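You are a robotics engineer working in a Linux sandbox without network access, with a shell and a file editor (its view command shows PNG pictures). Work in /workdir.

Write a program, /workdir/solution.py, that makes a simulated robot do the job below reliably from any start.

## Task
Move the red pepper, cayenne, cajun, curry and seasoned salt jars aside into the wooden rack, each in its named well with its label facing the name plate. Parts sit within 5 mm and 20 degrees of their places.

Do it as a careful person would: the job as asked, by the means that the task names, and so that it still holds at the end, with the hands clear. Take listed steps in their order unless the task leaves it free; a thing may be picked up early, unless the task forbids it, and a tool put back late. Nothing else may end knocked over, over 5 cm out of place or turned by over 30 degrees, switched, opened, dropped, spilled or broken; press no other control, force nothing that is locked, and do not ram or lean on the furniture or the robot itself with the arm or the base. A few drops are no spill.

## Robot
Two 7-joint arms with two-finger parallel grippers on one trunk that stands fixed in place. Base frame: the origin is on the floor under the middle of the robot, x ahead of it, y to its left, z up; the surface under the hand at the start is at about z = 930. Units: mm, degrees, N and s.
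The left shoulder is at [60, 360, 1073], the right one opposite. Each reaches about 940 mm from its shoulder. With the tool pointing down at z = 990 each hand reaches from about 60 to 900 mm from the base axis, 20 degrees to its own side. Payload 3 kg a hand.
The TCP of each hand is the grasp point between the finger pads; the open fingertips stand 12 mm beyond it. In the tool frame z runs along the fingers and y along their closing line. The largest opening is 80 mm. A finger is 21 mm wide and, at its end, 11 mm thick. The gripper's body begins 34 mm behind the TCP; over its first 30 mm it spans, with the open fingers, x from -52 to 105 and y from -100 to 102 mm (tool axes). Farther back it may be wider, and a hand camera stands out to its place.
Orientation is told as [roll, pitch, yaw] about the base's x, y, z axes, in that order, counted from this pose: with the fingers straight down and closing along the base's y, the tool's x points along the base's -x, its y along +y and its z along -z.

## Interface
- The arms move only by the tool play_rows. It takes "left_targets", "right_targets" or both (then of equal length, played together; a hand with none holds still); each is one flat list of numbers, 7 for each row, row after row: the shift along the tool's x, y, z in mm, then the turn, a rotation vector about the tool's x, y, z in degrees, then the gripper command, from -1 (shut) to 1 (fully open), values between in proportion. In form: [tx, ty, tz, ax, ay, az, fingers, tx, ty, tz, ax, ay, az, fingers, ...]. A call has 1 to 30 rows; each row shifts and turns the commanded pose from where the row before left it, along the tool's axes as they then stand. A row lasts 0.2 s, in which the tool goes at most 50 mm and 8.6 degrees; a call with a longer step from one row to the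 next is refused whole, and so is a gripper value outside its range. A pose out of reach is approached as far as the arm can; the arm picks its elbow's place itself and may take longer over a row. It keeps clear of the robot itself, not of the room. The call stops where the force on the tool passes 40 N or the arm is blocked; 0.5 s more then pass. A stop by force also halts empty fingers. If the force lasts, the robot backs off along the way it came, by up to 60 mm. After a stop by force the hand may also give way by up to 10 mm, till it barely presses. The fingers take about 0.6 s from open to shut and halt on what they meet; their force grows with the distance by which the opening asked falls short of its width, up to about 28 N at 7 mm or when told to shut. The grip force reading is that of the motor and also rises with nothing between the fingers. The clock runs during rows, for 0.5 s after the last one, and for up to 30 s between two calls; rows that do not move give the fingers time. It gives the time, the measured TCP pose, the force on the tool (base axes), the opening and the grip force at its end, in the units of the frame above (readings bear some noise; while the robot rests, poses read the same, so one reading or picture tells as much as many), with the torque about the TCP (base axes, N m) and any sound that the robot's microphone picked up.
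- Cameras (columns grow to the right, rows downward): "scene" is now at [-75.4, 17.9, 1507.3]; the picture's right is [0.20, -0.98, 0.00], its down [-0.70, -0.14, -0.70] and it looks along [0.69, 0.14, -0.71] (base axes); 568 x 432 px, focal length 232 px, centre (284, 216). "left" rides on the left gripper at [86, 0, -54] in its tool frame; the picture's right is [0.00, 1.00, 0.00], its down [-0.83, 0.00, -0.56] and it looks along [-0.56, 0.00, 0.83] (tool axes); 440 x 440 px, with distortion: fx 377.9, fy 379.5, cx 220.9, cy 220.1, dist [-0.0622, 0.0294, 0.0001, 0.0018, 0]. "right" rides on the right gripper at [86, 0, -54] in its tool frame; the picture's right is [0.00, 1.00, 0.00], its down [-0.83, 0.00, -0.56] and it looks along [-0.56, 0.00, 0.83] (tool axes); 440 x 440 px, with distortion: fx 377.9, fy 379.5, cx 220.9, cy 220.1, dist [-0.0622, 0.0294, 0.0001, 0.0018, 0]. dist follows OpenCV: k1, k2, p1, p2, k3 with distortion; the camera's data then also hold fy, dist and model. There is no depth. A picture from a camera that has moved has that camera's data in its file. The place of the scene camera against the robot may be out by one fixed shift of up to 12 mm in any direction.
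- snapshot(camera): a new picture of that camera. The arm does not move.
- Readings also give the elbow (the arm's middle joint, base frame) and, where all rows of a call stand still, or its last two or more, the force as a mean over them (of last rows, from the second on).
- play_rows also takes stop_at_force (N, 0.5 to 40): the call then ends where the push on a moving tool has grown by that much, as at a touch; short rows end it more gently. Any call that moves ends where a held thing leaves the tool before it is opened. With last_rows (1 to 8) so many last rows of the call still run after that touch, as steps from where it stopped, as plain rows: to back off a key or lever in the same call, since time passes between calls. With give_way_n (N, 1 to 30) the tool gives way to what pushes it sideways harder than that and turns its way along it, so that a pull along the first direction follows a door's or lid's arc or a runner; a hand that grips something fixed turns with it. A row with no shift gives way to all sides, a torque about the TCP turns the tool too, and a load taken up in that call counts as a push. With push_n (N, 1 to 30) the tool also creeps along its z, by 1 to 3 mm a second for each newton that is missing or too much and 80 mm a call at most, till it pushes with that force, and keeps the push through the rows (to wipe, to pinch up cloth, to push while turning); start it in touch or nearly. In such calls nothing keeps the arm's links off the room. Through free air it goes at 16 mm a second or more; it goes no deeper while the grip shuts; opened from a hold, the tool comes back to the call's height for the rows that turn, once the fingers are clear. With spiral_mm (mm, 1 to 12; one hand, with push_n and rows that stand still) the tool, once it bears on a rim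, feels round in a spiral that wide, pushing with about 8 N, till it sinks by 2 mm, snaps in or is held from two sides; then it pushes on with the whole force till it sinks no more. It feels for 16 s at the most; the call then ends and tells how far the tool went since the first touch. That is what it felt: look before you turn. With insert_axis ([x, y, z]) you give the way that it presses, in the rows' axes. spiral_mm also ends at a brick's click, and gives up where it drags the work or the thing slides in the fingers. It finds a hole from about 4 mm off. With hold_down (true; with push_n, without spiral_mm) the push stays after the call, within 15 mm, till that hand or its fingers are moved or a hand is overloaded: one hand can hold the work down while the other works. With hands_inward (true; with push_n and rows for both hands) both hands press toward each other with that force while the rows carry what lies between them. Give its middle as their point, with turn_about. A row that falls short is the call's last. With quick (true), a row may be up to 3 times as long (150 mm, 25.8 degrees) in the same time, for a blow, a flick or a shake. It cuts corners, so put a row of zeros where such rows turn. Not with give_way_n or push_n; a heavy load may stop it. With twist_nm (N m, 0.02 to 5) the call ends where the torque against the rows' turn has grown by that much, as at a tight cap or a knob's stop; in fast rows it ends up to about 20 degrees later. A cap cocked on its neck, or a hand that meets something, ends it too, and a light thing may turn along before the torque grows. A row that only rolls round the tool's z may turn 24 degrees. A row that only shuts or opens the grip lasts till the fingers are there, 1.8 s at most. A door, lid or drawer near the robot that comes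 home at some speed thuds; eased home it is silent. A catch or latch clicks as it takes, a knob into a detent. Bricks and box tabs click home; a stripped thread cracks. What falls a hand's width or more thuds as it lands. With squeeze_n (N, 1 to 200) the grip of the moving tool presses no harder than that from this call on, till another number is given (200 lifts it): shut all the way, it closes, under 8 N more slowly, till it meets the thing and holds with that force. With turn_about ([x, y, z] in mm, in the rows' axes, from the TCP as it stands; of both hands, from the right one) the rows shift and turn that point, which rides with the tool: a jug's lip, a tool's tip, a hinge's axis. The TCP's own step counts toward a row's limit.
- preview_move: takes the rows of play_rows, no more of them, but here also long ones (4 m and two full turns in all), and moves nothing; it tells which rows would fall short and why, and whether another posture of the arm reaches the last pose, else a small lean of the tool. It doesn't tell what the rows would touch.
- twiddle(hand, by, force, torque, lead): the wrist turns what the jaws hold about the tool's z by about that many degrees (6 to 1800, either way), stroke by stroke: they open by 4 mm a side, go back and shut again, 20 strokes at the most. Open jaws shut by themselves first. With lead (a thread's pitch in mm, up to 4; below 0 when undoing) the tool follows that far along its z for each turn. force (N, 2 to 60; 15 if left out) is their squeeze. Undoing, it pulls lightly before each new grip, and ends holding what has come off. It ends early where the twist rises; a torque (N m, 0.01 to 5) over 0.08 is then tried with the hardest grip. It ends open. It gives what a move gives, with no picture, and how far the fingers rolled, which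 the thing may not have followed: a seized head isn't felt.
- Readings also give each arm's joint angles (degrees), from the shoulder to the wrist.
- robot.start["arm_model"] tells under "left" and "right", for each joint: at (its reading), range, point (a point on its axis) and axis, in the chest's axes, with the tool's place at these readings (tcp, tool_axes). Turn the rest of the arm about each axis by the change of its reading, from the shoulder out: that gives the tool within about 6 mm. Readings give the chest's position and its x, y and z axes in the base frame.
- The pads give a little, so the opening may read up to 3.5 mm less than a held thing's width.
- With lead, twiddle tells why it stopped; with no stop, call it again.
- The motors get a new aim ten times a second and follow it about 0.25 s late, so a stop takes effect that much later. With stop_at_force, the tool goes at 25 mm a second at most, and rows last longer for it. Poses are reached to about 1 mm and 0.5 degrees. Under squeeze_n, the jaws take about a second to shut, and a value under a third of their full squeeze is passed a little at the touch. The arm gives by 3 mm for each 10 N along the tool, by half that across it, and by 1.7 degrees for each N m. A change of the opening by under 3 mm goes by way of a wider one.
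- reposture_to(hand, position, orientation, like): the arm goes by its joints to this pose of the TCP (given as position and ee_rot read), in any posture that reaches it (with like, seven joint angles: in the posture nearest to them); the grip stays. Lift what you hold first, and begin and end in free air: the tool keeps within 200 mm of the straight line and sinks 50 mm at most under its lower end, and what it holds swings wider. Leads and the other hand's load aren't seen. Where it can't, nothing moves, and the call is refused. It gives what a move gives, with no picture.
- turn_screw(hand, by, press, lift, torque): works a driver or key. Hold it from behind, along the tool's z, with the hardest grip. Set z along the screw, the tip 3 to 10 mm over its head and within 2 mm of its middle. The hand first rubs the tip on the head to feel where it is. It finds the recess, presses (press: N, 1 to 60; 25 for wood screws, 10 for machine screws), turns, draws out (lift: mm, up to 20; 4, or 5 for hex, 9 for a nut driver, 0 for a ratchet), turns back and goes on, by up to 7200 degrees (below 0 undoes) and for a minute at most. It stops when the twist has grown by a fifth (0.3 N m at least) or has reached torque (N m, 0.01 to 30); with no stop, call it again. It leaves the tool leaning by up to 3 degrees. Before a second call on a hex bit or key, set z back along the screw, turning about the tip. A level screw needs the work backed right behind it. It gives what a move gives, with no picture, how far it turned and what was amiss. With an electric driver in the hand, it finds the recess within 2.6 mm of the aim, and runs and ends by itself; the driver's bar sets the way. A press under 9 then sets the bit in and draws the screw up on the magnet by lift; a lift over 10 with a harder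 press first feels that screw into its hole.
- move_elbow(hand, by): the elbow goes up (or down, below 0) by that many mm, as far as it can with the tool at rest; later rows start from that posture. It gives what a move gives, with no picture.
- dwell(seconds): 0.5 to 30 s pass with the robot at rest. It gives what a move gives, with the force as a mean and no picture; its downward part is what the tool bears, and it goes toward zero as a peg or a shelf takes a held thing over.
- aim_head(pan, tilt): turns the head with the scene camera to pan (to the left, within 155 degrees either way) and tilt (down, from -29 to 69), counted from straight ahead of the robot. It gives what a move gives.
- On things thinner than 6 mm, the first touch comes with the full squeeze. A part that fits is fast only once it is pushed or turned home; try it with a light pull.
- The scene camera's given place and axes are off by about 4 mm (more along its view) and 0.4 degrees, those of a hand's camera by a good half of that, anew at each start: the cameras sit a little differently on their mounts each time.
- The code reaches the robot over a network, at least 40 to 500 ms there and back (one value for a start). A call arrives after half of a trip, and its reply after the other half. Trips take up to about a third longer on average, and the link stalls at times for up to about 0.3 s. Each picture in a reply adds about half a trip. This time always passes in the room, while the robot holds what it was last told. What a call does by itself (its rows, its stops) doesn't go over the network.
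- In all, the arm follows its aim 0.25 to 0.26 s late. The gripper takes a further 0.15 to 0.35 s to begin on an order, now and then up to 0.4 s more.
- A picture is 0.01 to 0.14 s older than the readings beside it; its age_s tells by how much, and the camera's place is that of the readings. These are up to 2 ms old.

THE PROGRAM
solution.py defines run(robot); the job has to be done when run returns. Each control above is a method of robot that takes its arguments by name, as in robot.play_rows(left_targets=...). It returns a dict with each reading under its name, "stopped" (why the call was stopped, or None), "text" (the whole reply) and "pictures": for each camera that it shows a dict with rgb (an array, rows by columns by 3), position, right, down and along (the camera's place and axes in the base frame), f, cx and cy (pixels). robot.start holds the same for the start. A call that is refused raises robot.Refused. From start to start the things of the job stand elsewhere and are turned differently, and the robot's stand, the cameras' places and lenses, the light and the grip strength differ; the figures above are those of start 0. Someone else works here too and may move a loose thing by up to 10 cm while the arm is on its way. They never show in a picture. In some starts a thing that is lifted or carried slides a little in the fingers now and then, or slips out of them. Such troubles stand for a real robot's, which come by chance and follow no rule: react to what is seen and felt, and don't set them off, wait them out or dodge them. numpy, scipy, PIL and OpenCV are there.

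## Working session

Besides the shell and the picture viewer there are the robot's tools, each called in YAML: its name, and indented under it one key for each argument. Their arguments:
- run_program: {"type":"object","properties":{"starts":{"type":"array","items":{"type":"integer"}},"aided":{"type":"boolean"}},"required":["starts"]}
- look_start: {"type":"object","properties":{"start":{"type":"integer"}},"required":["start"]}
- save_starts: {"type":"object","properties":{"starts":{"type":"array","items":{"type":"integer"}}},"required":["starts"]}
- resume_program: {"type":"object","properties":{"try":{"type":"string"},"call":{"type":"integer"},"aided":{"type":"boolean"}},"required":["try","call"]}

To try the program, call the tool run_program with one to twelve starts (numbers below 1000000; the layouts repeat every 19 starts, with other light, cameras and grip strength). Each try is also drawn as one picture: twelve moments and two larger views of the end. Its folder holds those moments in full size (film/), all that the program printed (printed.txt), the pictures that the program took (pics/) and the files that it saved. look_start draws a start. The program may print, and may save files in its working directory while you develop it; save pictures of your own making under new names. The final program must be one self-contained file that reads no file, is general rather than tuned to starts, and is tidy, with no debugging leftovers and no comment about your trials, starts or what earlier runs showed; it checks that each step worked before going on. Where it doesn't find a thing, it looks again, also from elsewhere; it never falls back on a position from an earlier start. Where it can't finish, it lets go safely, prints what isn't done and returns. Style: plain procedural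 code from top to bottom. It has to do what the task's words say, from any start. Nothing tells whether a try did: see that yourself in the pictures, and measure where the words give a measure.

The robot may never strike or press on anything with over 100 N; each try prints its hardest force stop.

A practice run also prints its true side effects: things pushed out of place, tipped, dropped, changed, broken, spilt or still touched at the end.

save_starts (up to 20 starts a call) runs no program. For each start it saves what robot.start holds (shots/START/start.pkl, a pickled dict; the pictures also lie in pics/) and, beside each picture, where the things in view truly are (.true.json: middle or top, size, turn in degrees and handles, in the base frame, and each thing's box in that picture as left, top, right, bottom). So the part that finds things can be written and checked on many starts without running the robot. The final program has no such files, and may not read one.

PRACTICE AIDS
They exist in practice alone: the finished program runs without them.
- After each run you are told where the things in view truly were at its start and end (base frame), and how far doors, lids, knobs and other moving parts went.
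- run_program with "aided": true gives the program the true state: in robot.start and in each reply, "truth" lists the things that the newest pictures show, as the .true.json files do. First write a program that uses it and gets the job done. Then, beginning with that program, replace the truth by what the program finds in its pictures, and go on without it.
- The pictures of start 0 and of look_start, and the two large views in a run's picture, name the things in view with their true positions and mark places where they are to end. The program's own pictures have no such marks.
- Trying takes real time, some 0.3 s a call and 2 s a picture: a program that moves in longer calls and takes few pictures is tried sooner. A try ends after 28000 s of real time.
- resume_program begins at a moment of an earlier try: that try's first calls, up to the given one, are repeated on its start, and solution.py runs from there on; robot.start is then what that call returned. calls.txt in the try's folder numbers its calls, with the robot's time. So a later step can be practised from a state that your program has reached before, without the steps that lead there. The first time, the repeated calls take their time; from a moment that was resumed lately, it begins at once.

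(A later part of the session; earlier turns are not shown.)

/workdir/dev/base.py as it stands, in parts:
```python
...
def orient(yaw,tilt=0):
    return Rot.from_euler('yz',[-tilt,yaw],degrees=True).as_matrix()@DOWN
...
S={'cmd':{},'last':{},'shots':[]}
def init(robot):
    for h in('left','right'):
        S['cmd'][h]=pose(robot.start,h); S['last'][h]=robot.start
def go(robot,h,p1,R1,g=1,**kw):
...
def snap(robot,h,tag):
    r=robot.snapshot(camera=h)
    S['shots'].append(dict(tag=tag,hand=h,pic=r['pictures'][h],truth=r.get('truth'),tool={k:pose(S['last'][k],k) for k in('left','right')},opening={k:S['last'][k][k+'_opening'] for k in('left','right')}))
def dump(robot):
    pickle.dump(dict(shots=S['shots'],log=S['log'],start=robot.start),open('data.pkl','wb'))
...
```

run_program:
  starts: [6,7]
  aided: true

```text
start 6: the program ran to its end; ended at 165 s after 122 calls; force stops 0; side effects: none; picture: runs/004_start6/film.png
truly, at the start (base frame, mm): wooden spice rack middle [526.0, 362.0, 943.0], turned -55.0 degrees; red pepper jar middle [699.0, -57.0, 982.0], turned 45.0 degrees; cayenne pepper jar middle [738.0, 46.0, 982.0], turned -79.0 degrees; cajun seasoning jar middle [580.0, 122.0, 980.0], turned 101.0 degrees; curry powder jar middle [584.0, -93.0, 985.0], turned 126.0 degrees; seasoned salt jar middle [384.0, 46.0, 965.0], turned -105.0 degrees; curry powder jar lid middle [584.0, -93.0, 1036.0], turned 126.0 degrees; red pepper jar lid middle [699.0, -57.0, 1029.0], turned 45.0 degrees; dijon mustard bottle cap middle [778.0, -115.0, 1045.0], turned -89.0 degrees; stone ground mustard bottle cap middle [777.0, -190.0, 1086.0], turned -92.0 degrees; cayenne pepper jar lid middle [738.0, 46.0, 1029.0], turned -79.0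 degrees; balsamic vinegar bottle cap middle [836.0, 46.0, 1187.0], turned -93.0 degrees; cajun seasoning jar lid middle [580.0, 122.0, 1027.0], turned 101.0 degrees; dijon mustard bottle middle [778.0, -115.0, 991.0], turned -89.0 degrees; stone ground mustard bottle middle [777.0, -190.0, 1011.0], turned -92.0 degrees; white wine vinegar bottle cap middle [841.0, 109.0, 1188.0], turned -85.0 degrees
truly, at the end (base frame, mm): wooden spice rack middle [526.0, 362.0, 943.0], turned -55.0 degrees; red pepper jar middle [699.0, -57.0, 982.0], turned 45.0 degrees; cayenne pepper jar middle [738.0, 46.0, 982.0], turned -79.0 degrees; cajun seasoning jar middle [578.0, 123.0, 980.0], turned 101.0 degrees; curry powder jar middle [585.0, -93.0, 985.0], turned 126.0 degrees; seasoned salt jar middle [383.0, 47.0, 965.0], turned -104.0 degrees; seasoned salt jar cap middle [383.0, 47.0, 998.0], turned -104.0 degrees; cajun seasoning jar lid middle [578.0, 123.0, 1027.0], turned 101.0 degrees; curry powder jar lid middle [585.0, -93.0, 1036.0], turned 126.0 degrees; red pepper jar lid middle [699.0, -57.0, 1029.0], turned 45.0 degrees; cayenne pepper jar lid middle [738.0, 46.0, 1029.0], turned -79.0 degrees
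.0], 'moment': [0.03, 0.0, -0.02], 'opening': 47.1, 'grip_force': 34.4, 'joint angles': [36.8, 32.2, 9.7, 57.0, -5.1, 91.2, 44.9], 'elbow': [240.7, -206.0, 1298.5], "right joints allow a turn about the tool's z of": [80.0, -260.0]}
OFF right [ 580.  122. 1018.] 4.437341546466792 0.37430548402298636 stopped in row 1 (right hand): the force on the tool changed by as much as was asked; the commanded pose now lies on the row's line, as far along as the tool got
curry powder jar {'stopped': None, 'time': 65.5, 'position': [583.4, -94.0, 1032.7], 'ee_rot': [-0.2, -0.2, -0.2], 'wrist_force': [0.2, 0.0, 0.2], 'mean force': [-0.01, 0.23, 0.03], 'moment': [-0.01, -0.01, 0.02], 'opening': 43.8, 'grip_force': 34.0, 'joint angles': [47.8, 9.3, -21.7, 113.3, 3.8, 58.0, 24.5], 'elbow': [170.1, -289.4, 1373.8], "right joints allow a turn about the tool's z of": [120.0, -230.0]}
curry powder jar {'stopped': None, 'time': 67.5, 'position': [583.2, -94.6, 1181.6], 'ee_rot': [-0.2, -0.1, -0.2], 'wrist_force': [-0.1, -0.4, -2.4], 'moment': [-0.03, -0.02, -0.02], 'opening': 43.8, 'grip_force': 34.3, 'joint angles': [46.7, 4.5, -20.6, 96.9, 1.4, 78.8, 26.1], 'elbow': [151.9, -305.6, 1386.1], "right joints allow a turn about the tool's z of": [90.0, -230.0]}
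OFF right [ 584.  -93. 1026.] 6.9469417731833145 0.3315834614261486 stopped in row 1 (right hand): the force on the tool changed by as much as was asked; the commanded pose now lies on the row's line, as far along as the tool got
seasoned salt jar {'stopped': None, 'time': 118.5, 'position': [382.5, 45.4, 999.3], 'ee_rot': [0.1, -0.3, 0.0], 'wrist_force': [0.3, -1.6, 6.1], 'mean force': [0.03, -0.71, 3.5], 'moment': [-0.1, -0.03, 0.0], 'opening': 36.9, 'grip_force': 35.2, 'joint angles': [81.6, -0.2, -30.0, 130.1, -0.3, 49.8, 51.7], 'elbow': [109.8, -295.3, 1389.8], "right joints allow a turn about the tool's z of": [60.0, -260.0]}
seasoned salt jar {'stopped': None, 'time': 120.6, 'position': [383.1, 43.4, 1178.5], 'ee_rot': [0.0, -0.2, 0.1], 'wrist_force': [0.2, 0.4, -2.7], 'moment': [0.02, 0.04, -0.02], 'opening': 36.9, 'grip_force': 34.5, 'joint angles': [84.4, -9.8, -30.6, 112.2, -5.2, 76.2, 55.3], 'elbow': [102.5, -348.6, 1397.2], "right joints allow a turn about the tool's z of": [60.0, -300.0]}
OFF right [384.  46. 993.] 6.873136110975809 0.22360677504513013 stopped in row 1 (right hand): the force on the tool changed by as much as was asked; the commanded pose now lies on the row's line, as far along as the tool got

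start 7: the program ran to its end; ended at 111 s after 94 calls; force stops 0; side effects: none; picture: runs/004_start7/film.png
truly, at the start (base frame, mm): wooden spice rack middle [416.0, 146.0, 943.0], turned 93.0 degrees; red pepper jar middle [586.0, -100.0, 982.0], turned 144.0 degrees; cayenne pepper jar middle [537.0, 43.0, 982.0], turned 131.0 degrees; cajun seasoning jar middle [642.0, 165.0, 980.0], turned 175.0 degrees; curry powder jar middle [699.0, -168.0, 985.0], turned -114.0 degrees; seasoned salt jar middle [676.0, -319.0, 965.0], turned 159.0 degrees; red pepper jar lid middle [586.0, -100.0, 1029.0], turned 144.0 degrees; cajun seasoning jar lid middle [642.0, 165.0, 1027.0], turned 175.0 degrees; cayenne pepper jar lid middle [537.0, 43.0, 1029.0], turned 131.0 degrees; curry powder jar lid middle [699.0, -168.0, 1036.0], turned -114.0 degrees; stone ground mustard bottle cap middle [777.0, -240.0, 1086.0], turned -92.0 degrees; dijon mustard bottle cap middle [778.0, -165.0, 1045.0], turned -89.0 degrees; seasoned salt jar cap middle [676.0, -319.0, 998.0], turned 159.0 degrees; balsamic vinegar bottle cap middle [836.0, -4.0, 1187.0], turned -93.0 degrees; butter block middle [801.0, 209.0, 986.0], turned -91.0 degrees; white wine vinegar bottle cap middle [841.0, 59.0, 1188.0], turned -85.0 degrees
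truly, at the end (base frame, mm): wooden spice rack middle [416.0, 146.0, 943.0], turned 93.0 degrees; red pepper jar middle [586.0, -100.0, 982.0], turned 144.0 degrees; cayenne pepper jar middle [538.0, 43.0, 982.0], turned 131.0 degrees; cajun seasoning jar middle [642.0, 165.0, 980.0], turned 175.0 degrees; curry powder jar middle [699.0, -168.0, 985.0], turned -114.0 degrees; seasoned salt jar middle [676.0, -319.0, 965.0], turned 159.0 degrees; red pepper jar lid middle [586.0, -100.0, 1029.0], turned 144.0 degrees; seasoned salt jar cap middle [676.0, -319.0, 998.0], turned 159.0 degrees; curry powder jar lid middle [699.0, -168.0, 1036.0], turned -114.0 degrees; cayenne pepper jar lid middle [538.0, 43.0, 1029.0], turned 131.0 degrees; cajun seasoning jar lid middle [642.0, 165.0, 1027.0], turned 175.0 degrees; stone ground mustard bottle cap middle [777.0, -240.0, 1086.0], turned -92.0 degrees; dijon mustard bottle cap middle [778.0, -165.0, 1045.0], turned -89.0 degrees; stone ground mustard bottle middle [777.0, -240.0, 1011.0], turned -92.0 degrees; dijon mustard bottle middle [778.0, -165.0, 991.0], turned -89.0 degrees; white wine vinegar bottle cap middle [841.0, 59.0, 1188.0], turned -85.0 degrees
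red pepper jar {'stopped': None, 'time': 10.8, 'position': [585.9, -99.9, 1025.4], 'ee_rot': [0.1, 0.0, 0.0], 'wrist_force': [-0.5, 0.6, -0.7], 'mean force': [-0.04, 0.03, 0.05], 'moment': [0.04, -0.01, 0.0], 'opening': 48.0, 'grip_force': 33.5, 'joint angles': [16.1, 9.3, 10.6, 113.8, -2.0, 57.0, 27.7], 'elbow': [182.0, -309.0, 1371.2], "right joints allow a turn about the tool's z of": [90.0, -240.0]}
red pepper jar {'stopped': None, 'time': 12.3, 'position': [586.1, -101.0, 1181.0], 'ee_rot': [0.0, 0.0, 0.0], 'wrist_force': [-0.3, 0.0, -1.0], 'moment': [-0.02, 0.03, -0.01], 'opening': 48.0, 'grip_force': 33.8, 'joint angles': [15.8, 4.3, 10.8, 97.0, -0.8, 78.8, 26.8], 'elbow': [153.2, -316.8, 1382.0], "right joints allow a turn about the tool's z of": [90.0, -230.0]}
OFF right [ 586. -100. 1020.] 5.536244214266564 0.3162277298936352 stopped in row 1 (right hand): the force on the tool changed by as much as was asked; the commanded pose now lies on the row's line, as far along as the tool got
cayenne pepper jar {'stopped': None, 'time': 56.9, 'position': [537.5, 43.0, 1022.5], 'ee_rot': [0.0, 0.1, -0.2], 'wrist_force': [-0.3, 0.1, 0.1], 'mean force': [0.13, 0.11, -0.12], 'moment': [-0.01, 0.0, 0.01], 'opening': 47.5, 'grip_force': 34.1, 'joint angles': [35.9, 15.7, 4.6, 105.1, -1.4, 59.3, 41.2], 'elbow': [189.9, -257.9, 1354.6], "right joints allow a turn about the tool's z of": [80.0, -260.0]}
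cayenne pepper jar {'stopped': None, 'time': 58.5, 'position': [536.8, 41.8, 1179.7], 'ee_rot': [0.0, 0.2, -0.2], 'wrist_force': [-0.2, -0.3, -2.0], 'moment': [-0.01, 0.02, -0.01], 'opening': 47.5, 'grip_force': 34.1, 'joint angles': [35.4, 11.5, 5.3, 87.6, -1.0, 81.0, 41.0], 'elbow': [172.4, -271.8, 1368.7], "right joints allow a turn about the tool's z of": [80.0, -250.0]}
OFF right [ 537.   43. 1018.] 4.563989482897617 0.1 stopped in row 1 (right hand): the force on the tool changed by as much as was asked; the commanded pose now lies on the row's line, as far along as the tool got
```

```bash
cd /workdir; ls runs/004_start6; cat > dev/v1.py <<'E'
import pickle,numpy as np,cv2
rows=[];r2=[]
for s in (7,6):
    d=pickle.load(open(f'runs/004_start{s}/data.pkl','rb'))
    names=[]
    for x in d['shots']:
        if x['tag'][0] not in names and x['tag'][0]!='hand': names.append(x['tag'][0])
    for n in names:
        ims=[x['pic']['rgb'][::-1,::-1][110:370,160:280] for x in d['shots'] if x['tag'][0]==n and x['tag'][1]=='side']
        rows.append(np.hstack(ims))
        r2.append(np.vstack([x['pic']['rgb'][:,40:400] for x in d['shots'] if x['tag'][0]==n and x['tag'][1] in('above','held')][:2]))
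    if s==7:
        cv2.imwrite('dev/hand.png',np.hstack([x['pic']['rgb'][::-1,::-1] for x in d['shots'] if x['tag'][0]=='hand'][:4])[:,:,::-1])
cv2.imwrite('dev/t.png',cv2.resize(np.vstack(rows),None,fx=1.3,fy=1.3)[:,:,::-1])
cv2.imwrite('dev/t2.png',np.hstack(r2)[:,:,::-1])
E
python3 dev/v1.py
```

```text
calls.txt
data.pkl
film
film.png
pics
printed.txt
solution.py
```

View /workdir/dev/t.png

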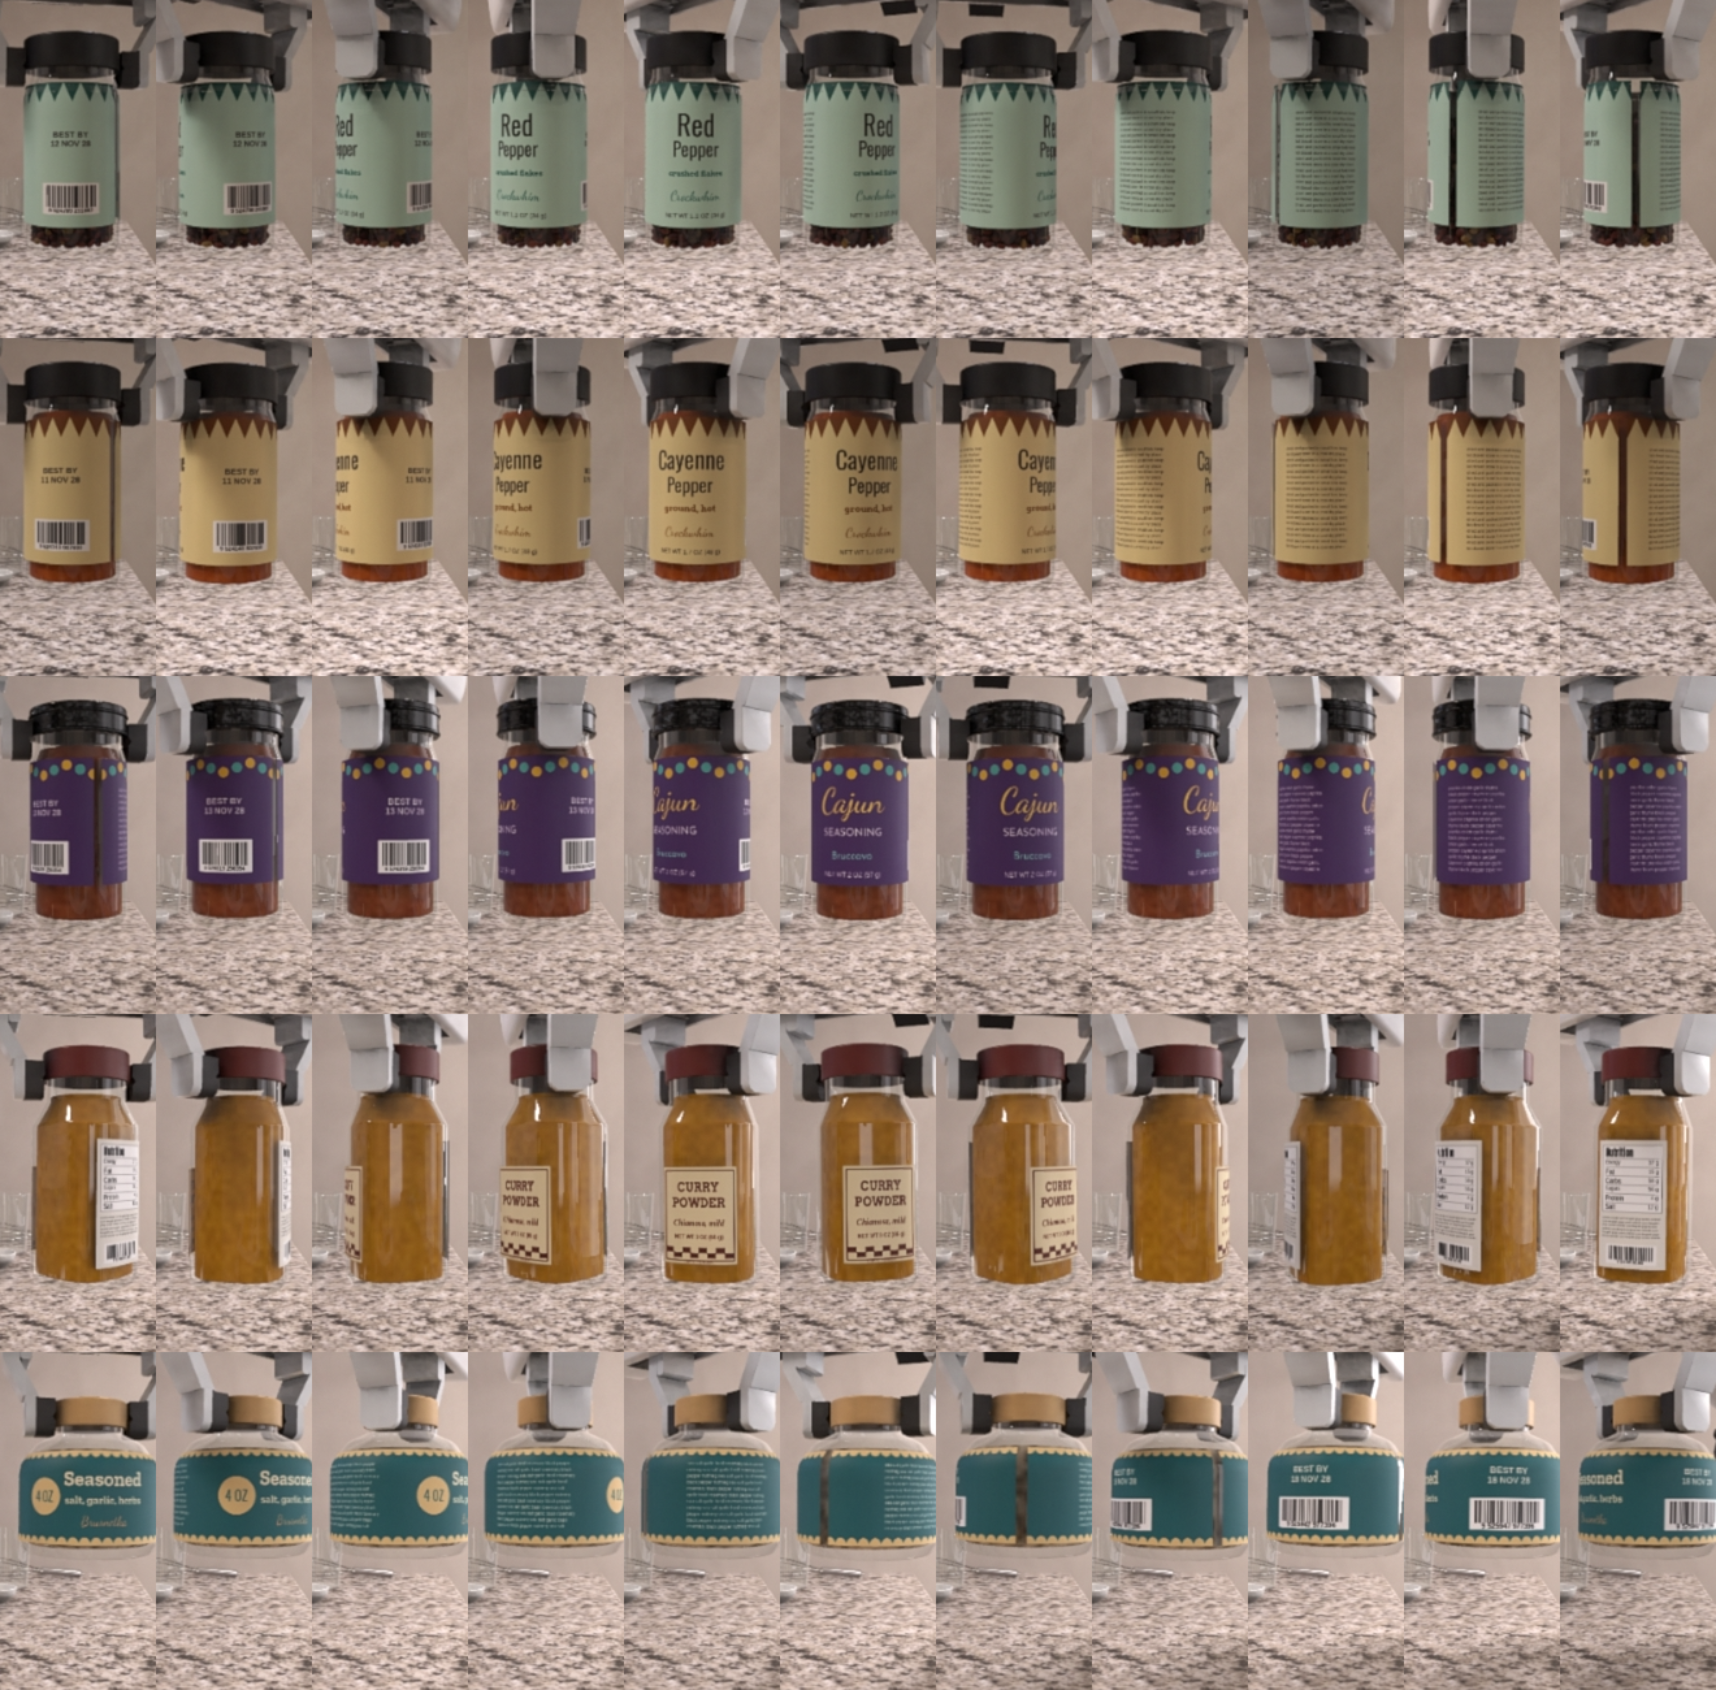

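View /workdir/dev/t2.png

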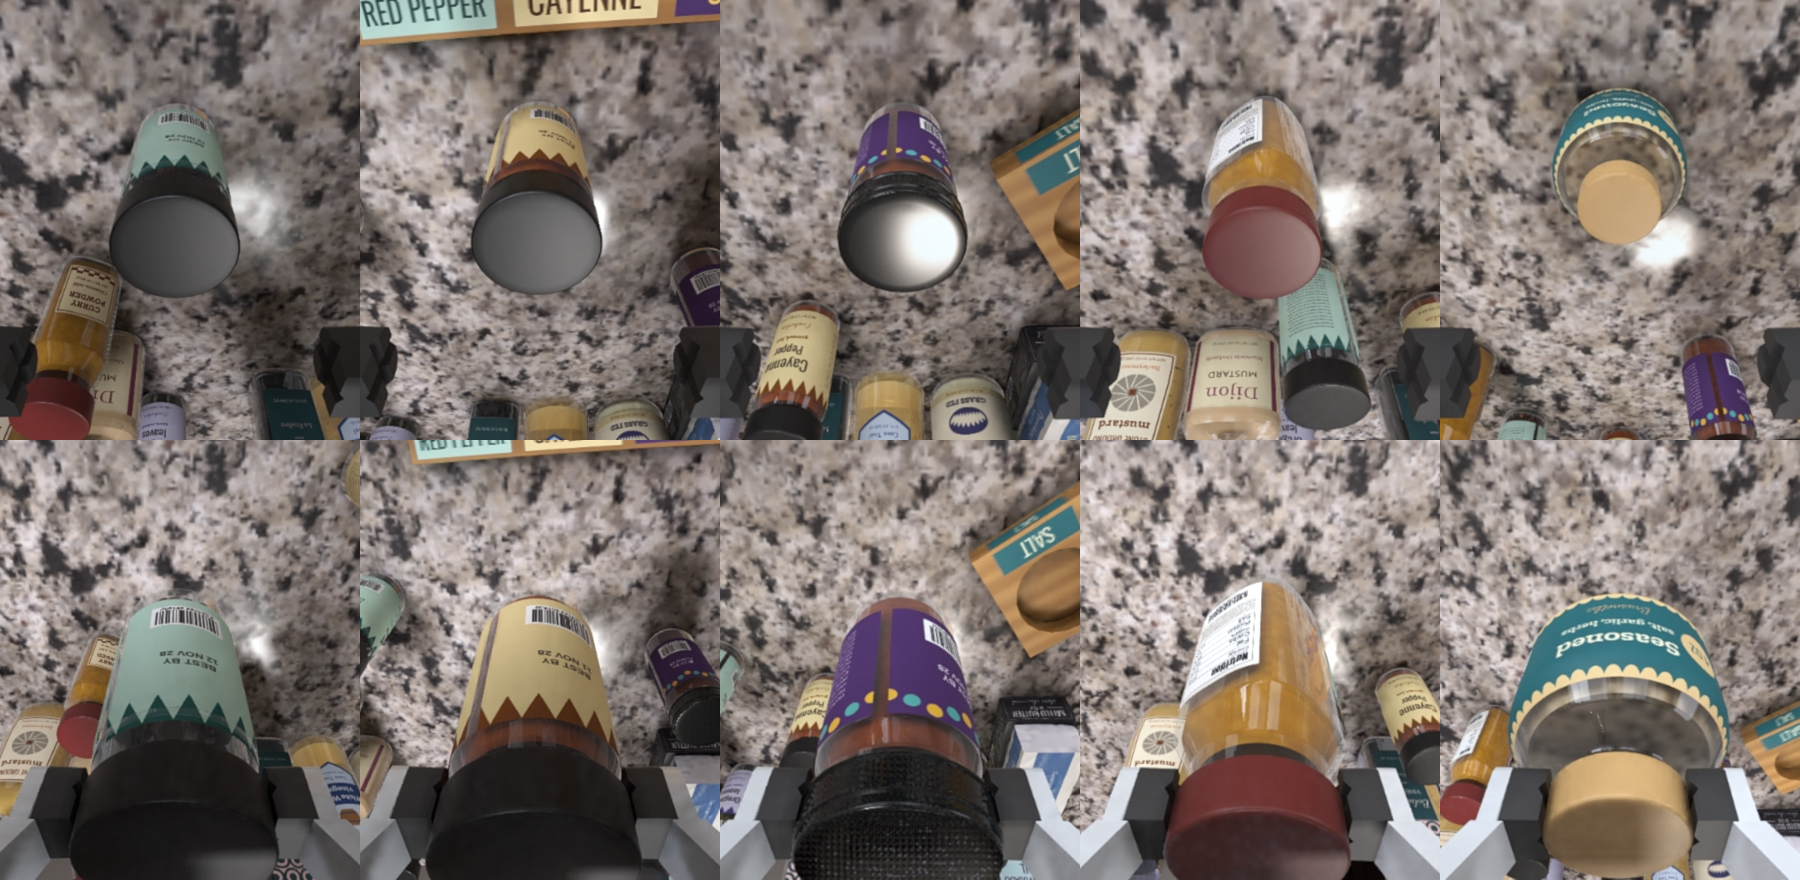

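View /workdir/dev/hand.png

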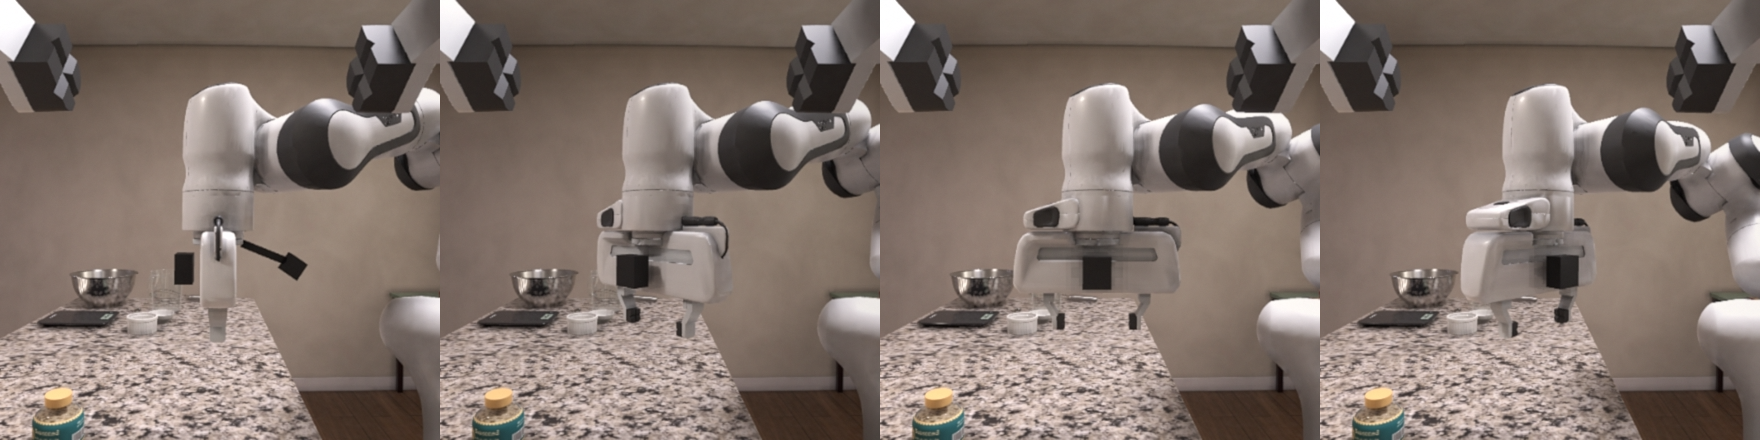

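```bash
cd /workdir; cat > dev/cam.py <<'E'
import numpy as np, cv2
def proj(p,X):
    d=X-p['position']; z=d@p['along']; u=d@p['right']/z; v=d@p['down']/z
    k=p.get('dist')
    if k is not None:
        r2=u*u+v*v; f=1+k[0]*r2+k[1]*r2*r2
        u,v=u*f+2*k[2]*u*v+k[3]*(r2+2*u*u), v*f+k[2]*(r2+2*v*v)+2*k[3]*u*v
    return u*p['f']+p['cx'], v*p.get('fy',p['f'])+p['cy']
def sample(p,X):
    u,v=proj(p,X)
    return cv2.remap(p['rgb'],u.astype('f4'),v.astype('f4'),cv2.INTER_CUBIC)
E
cat > dev/v2.py <<'E'
import pickle,numpy as np,cv2,sys
sys.path.insert(0,'dev'); from cam import *
out=[]
for s in (7,6):
    d=pickle.load(open(f'runs/004_start{s}/data.pkl','rb'))
    names=[]
    for x in d['shots']:
        if x['tag'][0] not in names and x['tag'][0]!='hand': names.append(x['tag'][0])
    for n in names:
        g=[x for x in d['shots'] if x['tag'][:2]==(n,'grasped')][0]
        zg=g['tool']['right'][0][2]-930
        x=[x for x in d['shots'] if x['tag']==(n,'side',70 if 'curry' not in n else 130)][0]
        c=x['tool']['right'][0]-[0,0,zg]
        print(n,zg,x['pic']['position'],c)
        a,z=np.meshgrid(np.arange(-40,40,.25),np.arange(120,-10,-.25))
        im=sample(x['pic'],c+np.stack([-a,0*a,z],-1))
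        im=np.clip(im*1.4,0,255).astype('u1')
        for zz in range(0,120,10):
            y=int((120-zz)*4); im[y,::4]=(255,0,0); cv2.putText(im,str(zz),(0,y),0,.4,(255,255,0))
        for aa in range(-30,40,10): im[::4,int((aa+40)*4)]=(255,0,0)
        out.append(im)
cv2.imwrite('dev/t.png',np.hstack(out)[:,:,::-1])
E
python3 dev/v2.py
cat dev/base.py > solution.py; cat >> solution.py <<'E'
def run(robot):
    init(robot)
    for h,sg in (('left',1),('right',-1)):
        p=S['cmd'][h][0]
        go(robot,h,[p[0]-30,p[1],1300],orient(0))
        go(robot,h,[380,sg*480,1300],orient(0,-10))
    for h,sg in (('left',1),('right',-1)):
        for y in ((600,400,200) if sg>0 else (-440,-220,0)):
            for dy in (0,-45*sg):
                go(robot,h,[380,y+dy,1300],orient(0,-10)); snap(robot,h,('A',y,dy))
        for y in ((110,290,470) if sg>0 else (-60,-240,-420)):
            for dy in (0,45*sg):
                go(robot,h,[600,y+dy,1290],orient(0,-10)); snap(robot,h,('B',y,dy))
        go(robot,h,[540,sg*400,1290],orient(-sg*70,0)); snap(robot,h,('C',0))
        go(robot,h,[540,sg*400,1290],orient(-sg*70,0)); 
        go(robot,h,[500,sg*200,1290],orient(0,0))
        go(robot,h,[500,sg*150,1290],orient(sg*60,0)); snap(robot,h,('C',1))
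        go(robot,h,[380,sg*480,1300],orient(0,0))
    dump(robot)
E
```

```text
red pepper jar 95.40000000000009 [ 449.8   94.2 1160.5] [ 449.6 -150.3 1104.8]
cayenne pepper jar 92.5 [ 451.2   93.2 1160.4] [ 449.3 -149.3 1107.7]
cajun seasoning jar 91.79999999999995 [ 451.    93.3 1158.1] [ 449.3 -149.7 1107.5]
curry powder jar 102.70000000000005 [ 452.9   94.3 1160.5] [ 449.8 -150.4 1097.4]
seasoned salt jar 69.29999999999995 [ 453.2   94.5 1159. ] [ 448.9 -150.2 1130.3]
```

View /workdir/dev/t.png

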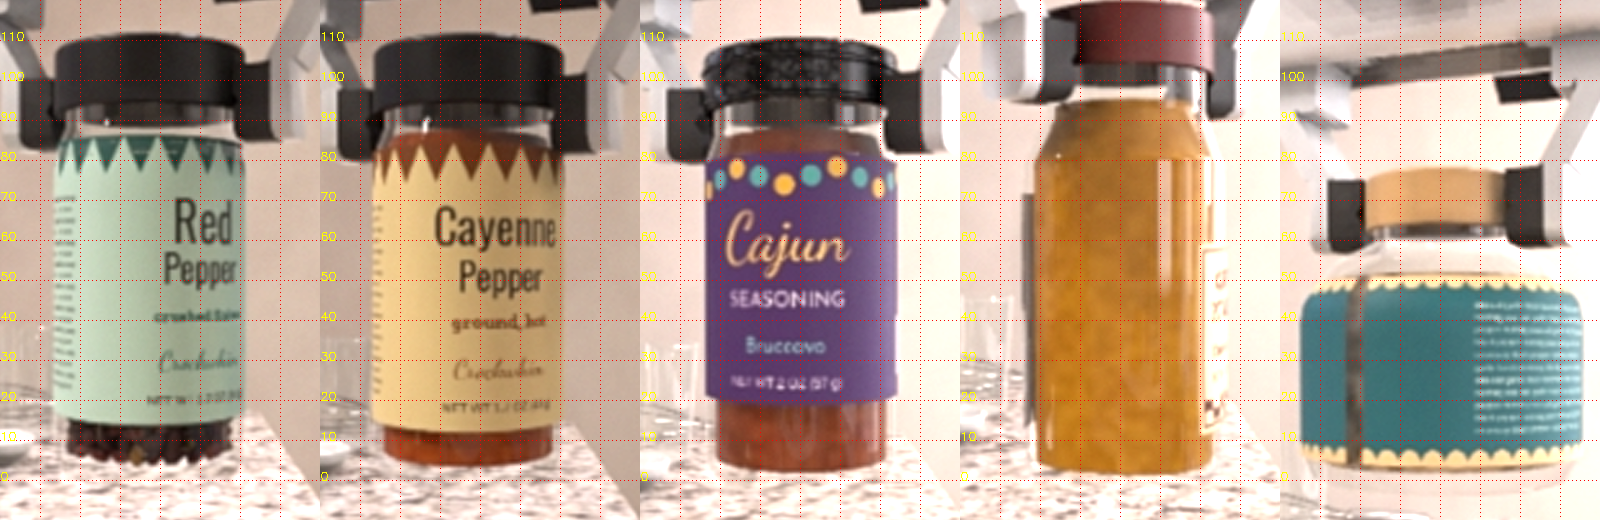

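run_program:
  starts: [2]
  aided: true

```text
start 2: the program ran to its end; ended at 88 s after 66 calls; force stops 0; side effects: none; picture: runs/005_start2/film.png
truly, at the start (base frame, mm): wooden spice rack middle [681.0, 399.0, 943.0], turned 77.0 degrees; red pepper jar middle [824.0, 19.0, 982.0], turned 7.0 degrees; cayenne pepper jar middle [597.0, 131.0, 982.0], turned 177.0 degrees; cajun seasoning jar middle [693.0, 51.0, 980.0], turned -162.0 degrees; curry powder jar middle [805.0, 148.0, 985.0], turned 26.0 degrees; seasoned salt jar middle [453.0, 59.0, 965.0], turned 131.0 degrees; cajun seasoning jar lid middle [693.0, 51.0, 1027.0], turned -162.0 degrees; cayenne pepper jar lid middle [597.0, 131.0, 1029.0], turned 177.0 degrees; seasoned salt jar cap middle [453.0, 59.0, 998.0], turned 131.0 degrees; stone ground mustard bottle cap middle [826.0, -140.0, 1086.0], turned -92.0 degrees; dijon mustard bottle cap middle [828.0, -66.0, 1045.0], turned -89.0 degrees; red pepper jar lid middle [824.0, 19.0, 1029.0], turned 7.0 degrees; curry powder jar lid middle [805.0, 148.0, 1036.0], turned 26.0 degrees; white wine vinegar bottle cap middle [891.0, 159.0, 1188.0], turned -85.0 degrees; dijon mustard bottle middle [828.0, -66.0, 991.0], turned -89.0 degrees; stone ground mustard bottle middle [826.0, -140.0, 1011.0], turned -92.0 degrees
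truly, at the end (base frame, mm): wooden spice rack middle [681.0, 399.0, 943.0], turned 77.0 degrees; red pepper jar middle [824.0, 19.0, 982.0], turned 7.0 degrees; cayenne pepper jar middle [597.0, 131.0, 982.0], turned 177.0 degrees; cajun seasoning jar middle [693.0, 51.0, 980.0], turned -162.0 degrees; curry powder jar middle [805.0, 148.0, 985.0], turned 26.0 degrees; seasoned salt jar middle [453.0, 59.0, 965.0], turned 131.0 degrees
```

```bash
cd /workdir; cat runs/005_start2/printed.txt; python3 -c "
import pickle,numpy as np,cv2
d=pickle.load(open('runs/005_start2/data.pkl','rb'))
ims=[cv2.resize(x['pic']['rgb'][::-1,::-1],None,fx=.85,fy=.85,interpolation=cv2.INTER_AREA) for x in d['shots'] if x['tag'][0]=='C' or x['tag'][2]==0]
cv2.imwrite('dev/t.png',np.vstack([np.hstack(ims[i*4:i*4+4]) for i in range(4)])[:,:,::-1])
for l in d['log']: print(l[0],l[1],(l[3]-l[1]).round(1),l[5])
"
```

```text
left [ 414.1  363.6 1300. ] [-0.3  0.   0.2] [3.6, -33.8, -2.7, 117.2, -1.5, 96.4, 1.2]
left [ 380.  480. 1300.] [-1.3 -0.8 -1.5] [-0.1, -30.5, -12.4, 112.4, -8.2, 107.1, -12.1]
right [ 529.4  -16.3 1300. ] [1.4 0.7 0.7] [31.1, 8.0, 5.7, 74.4, -0.8, 97.6, 36.7]
right [ 380. -480. 1300.] [2.  0.7 2.3] [14.1, -31.8, -21.5, 111.0, -12.5, 108.8, -6.3]
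left [ 380.  600. 1300.] [1.3 1.4 0.2] [-3.1, -22.2, -23.3, 104.1, -12.9, 105.3, -26.7]
left [ 380.  555. 1300.] [ 0.9 -0.2 -0.8] [-2.3, -26.1, -18.7, 108.1, -11.8, 105.9, -20.8]
left [ 380.  400. 1300.] [-2.8 -1.5 -1.4] [1.2, -32.8, -4.7, 114.7, -3.4, 107.8, -3.1]
left [ 380.  355. 1300.] [-1.7 -2.2 -1. ] [2.5, -32.8, -0.8, 114.8, -0.2, 107.9, 1.8]
left [ 380.  200. 1300.] [-0.1 -1.3  0.2] [6.6, -27.5, 12.4, 109.9, 8.8, 106.4, 19.0]
left [ 380.  155. 1300.] [-0.9 -1.1 -1.3] [7.8, -24.7, 16.2, 107.5, 10.6, 105.4, 24.1]
left [ 600.  110. 1290.] [ 1.   2.1 -0.5] [10.0, 20.4, 18.7, 57.7, -1.9, 111.7, 27.6]
left [ 600.  155. 1290.] [ 0.   0.7 -0.9] [6.0, 15.4, 17.2, 64.9, -0.6, 109.5, 22.8]
left [ 600.  290. 1290.] [ 0.4 -0.9 -2. ] [-3.2, 7.8, 11.3, 74.9, 0.0, 107.4, 8.1]
left [ 600.  335. 1290.] [ 1.5  0.7 -0.2] [-5.9, 7.2, 9.2, 75.2, -0.5, 107.5, 3.2]
left [ 600.  470. 1290.] [-1.8  0.  -2.1] [-13.3, 8.5, 2.9, 73.8, -2.3, 107.5, -10.9]
left [ 600.  515. 1290.] [-1.8 -0.9 -2.9] [-15.7, 10.7, 0.9, 70.9, -2.8, 108.0, -15.4]
left [ 540.  400. 1290.] [-0.3 -0.9  0.3] [-9.7, -12.4, 4.3, 100.1, 0.9, 92.2, -75.6]
left [ 540.  400. 1290.] [-0.3 -0.9  0.3] [-9.7, -12.4, 4.3, 100.1, 0.9, 92.2, -75.6]
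left [ 500.  200. 1290.] [ 0.2  0.3 -0.3] [-8.6, -16.3, 23.6, 102.4, 6.2, 92.6, 14.7]
left [ 500.  150. 1290.] [ 0.7 -0.4 -0.5] [-13.4, -13.7, 33.2, 98.8, 7.2, 92.7, 79.6]
left [ 380.  480. 1300.] [ 1.5 -0.7  0.4] [-10.0, -35.8, -6.6, 118.3, -3.8, 97.2, -16.4]
right [ 380. -440. 1300.] [2.3 0.8 0.3] [14.6, -32.7, -17.5, 112.8, -10.1, 108.7, -1.7]
right [ 380. -395. 1300.] [ 1.9  0.9 -0.3] [17.1, -33.3, -14.4, 113.8, -7.6, 108.6, 4.0]
right [ 380. -220. 1300.] [ 2.  -0.9  1.7] [21.0, -27.7, 0.0, 110.7, 3.6, 106.4, 21.9]
right [ 380. -175. 1300.] [ 1.  -0.5  1.7] [22.2, -24.8, 3.6, 108.3, 5.8, 105.6, 26.5]
right [ 380.    0. 1300.] [ 1.1  1.3 -0.3] [27.2, -6.7, 16.4, 91.0, 8.8, 102.8, 44.8]
right [ 380.   45. 1300.] [ 2.1  0.9 -0.2] [29.1, -0.1, 19.2, 83.7, 7.6, 103.1, 49.7]
right [ 600.  -60. 1290.] [0.6 1.1 3.8] [21.4, 30.1, 11.6, 40.8, -0.7, 118.1, 31.7]
right [ 600. -105. 1290.] [-0.7 -0.8  1. ] [16.3, 20.6, 10.7, 56.4, 0.8, 112.4, 26.9]
right [ 600. -240. 1290.] [-0.6 -0.2 -1.8] [6.8, 9.3, 5.7, 72.6, 1.2, 107.9, 12.9]
right [ 600. -285. 1290.] [ 1.2  0.9 -3. ] [4.1, 8.0, 3.8, 74.6, 0.8, 107.4, 8.2]
right [ 600. -420. 1290.] [ 2.8 -1.6  0.3] [-4.0, 8.2, -2.3, 73.8, -0.8, 108.0, -6.5]
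right [ 600. -465. 1290.] [2.6 0.4 0.3] [-6.6, 9.6, -4.2, 72.0, -1.3, 108.3, -11.0]
right [ 540. -400. 1290.] [ 0.8 -0.8 -0.9] [-2.3, -12.3, -2.2, 100.1, -0.4, 92.1, -74.7]
right [ 540. -400. 1290.] [ 0.6 -0.8 -0.8] [-2.3, -12.2, -2.2, 100.1, -0.4, 92.1, -74.5]
right [ 500. -200. 1290.] [-1.4 -1.4 -0.9] [-1.2, -15.9, 17.5, 102.9, 4.6, 92.2, 15.8]
right [ 500. -150. 1290.] [-0.1 -0.2  0.9] [-5.5, -12.6, 26.6, 98.5, 5.5, 92.9, 80.9]
right [ 380. -480. 1300.] [ 2.3 -1.   0.7] [-2.7, -36.1, -11.2, 117.9, -6.8, 97.7, -12.8]
```

View /workdir/dev/t.png

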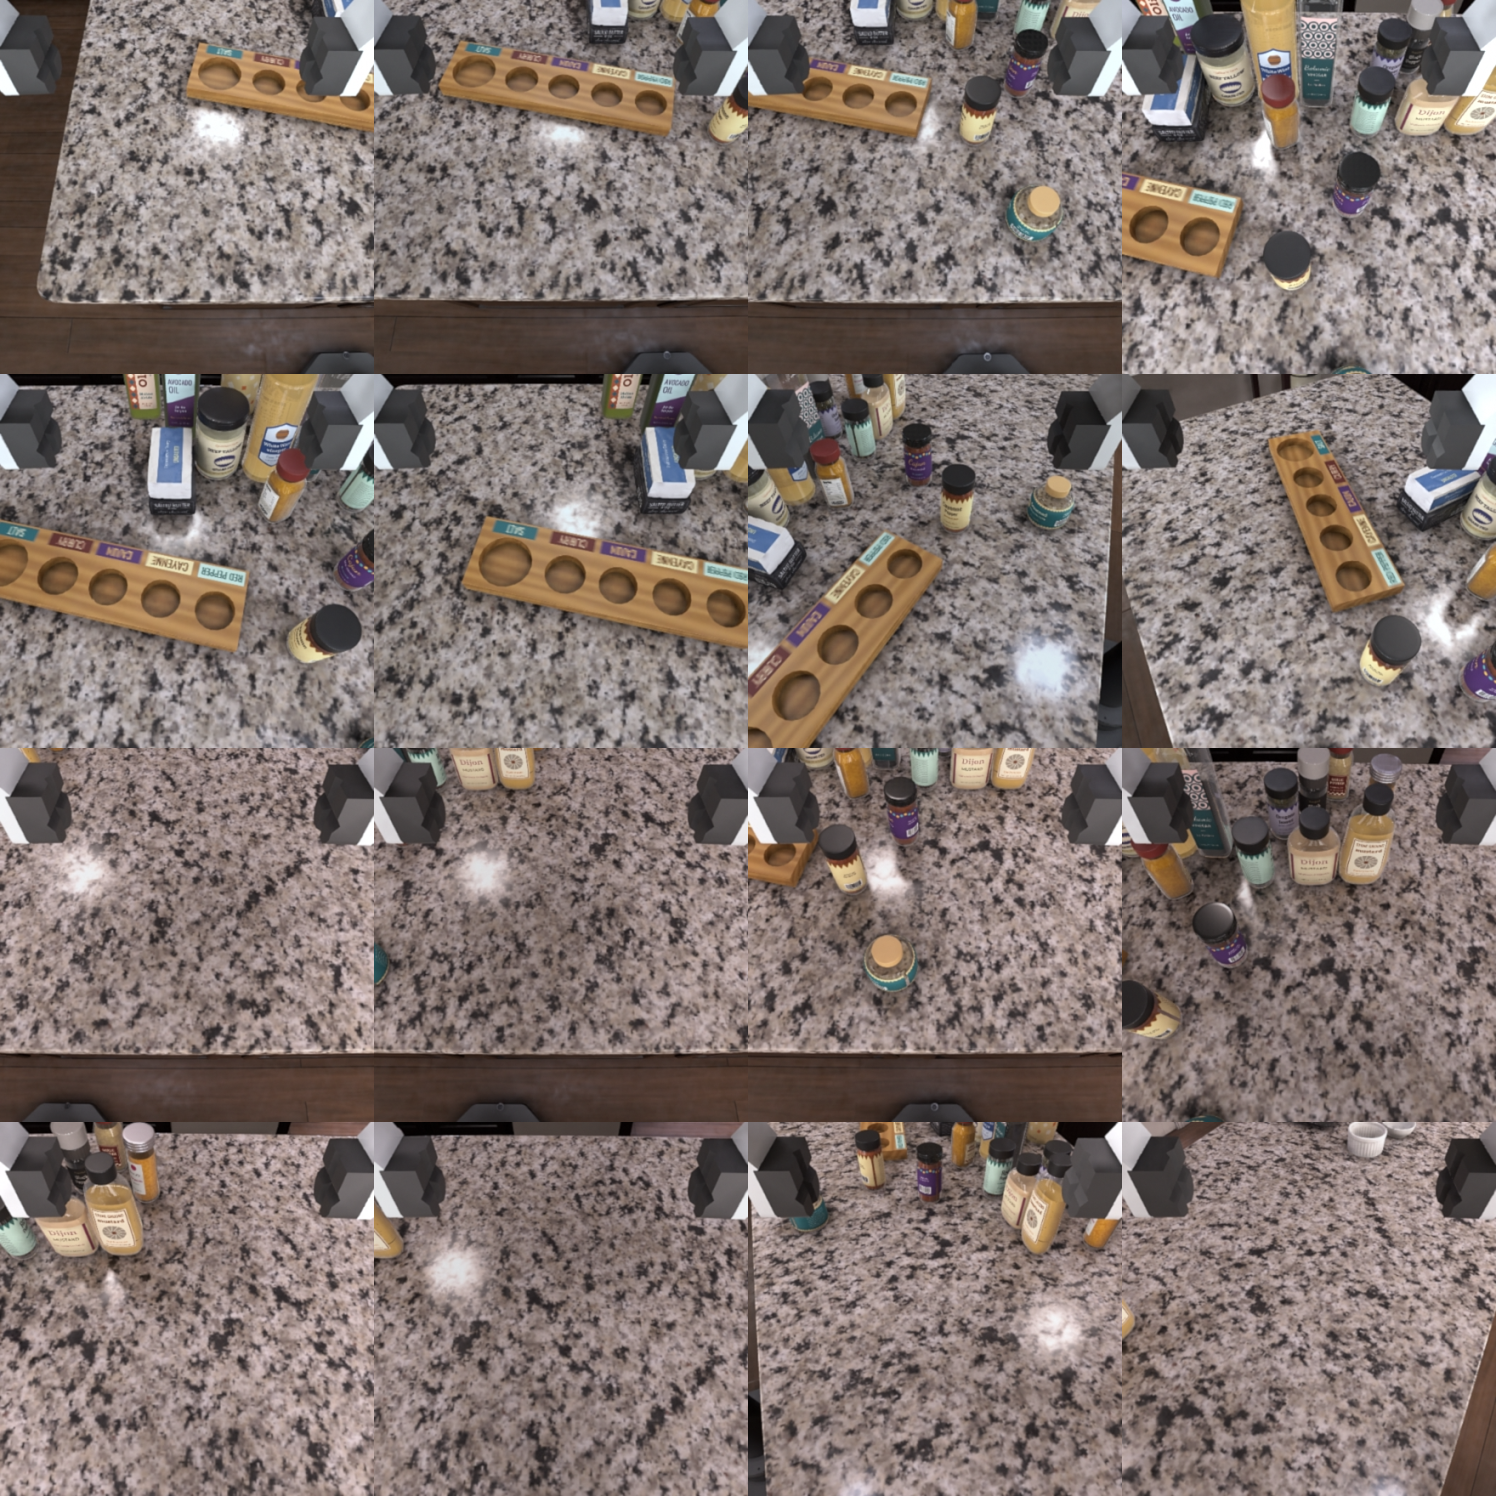

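```bash
cd /workdir; cat dev/base.py > solution.py; cat >> solution.py <<'E'
def run(robot):
    init(robot)
    T={t['name']:t for t in robot.start['truth']}
    for h,sg in (('left',1),('right',-1)):
        p=S['cmd'][h][0]
        go(robot,h,[p[0]-30,p[1],1300],orient(0))
        go(robot,h,[380,sg*480,1300],orient(0,-5))
    for h,sg in (('left',1),('right',-1)):
        for y in ((560,350,140) if sg>0 else (-460,-250,-40)):
            for dy in (0,-45*sg):
                go(robot,h,[380,y+dy,1300],orient(0,-5)); snap(robot,h,('A',y,dy))
        for y in ((60,280) if sg>0 else (-60,-280)):
            for dy in (0,45*sg):
                go(robot,h,[560,y+dy,1300],orient(0,18)); snap(robot,h,('B',y,dy))
        for y in ((400,170) if sg>0 else (-400,-170)):
            for dy in (0,-45*sg):
                go(robot,h,[600,y+dy,1290],orient(0,-10)); snap(robot,h,('C',y,dy))
        for dx in (0,45):
            go(robot,h,[560+dx,sg*380,1290],orient(-sg*70,5)); snap(robot,h,('D',0,dx))
        go(robot,h,[500,sg*200,1290],orient(0,0))
        go(robot,h,[500,sg*150,1290],orient(sg*70,0)); snap(robot,h,('E',0,0))
        go(robot,h,[500,sg*200,1290],orient(0,0))
        for n in ('red pepper jar','cayenne pepper jar','cajun seasoning jar','curry powder jar','seasoned salt jar'):
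            c=T[n]['centre']
            if (c[1]>0)==(sg>0):
                go(robot,h,[c[0]-120,c[1],1150],orient(0,8)); snap(robot,h,('look',n,0))
                if c[0]<620:
                    go(robot,h,[c[0],c[1],1085],orient(0,0)); snap(robot,h,('above',n,0))
                    go(robot,h,[c[0]-120,c[1],1150],orient(0,8))
        if sg>0:
            c=T['wooden spice rack']['centre']
            go(robot,h,[c[0]-60,c[1],1180],orient(0,-10)); snap(robot,h,('rack',0,0))
        go(robot,h,[380,sg*480,1300],orient(0,0))
    snap(robot,'scene',('scene',0,0))
    dump(robot)
E
```

```text
(no output)
```

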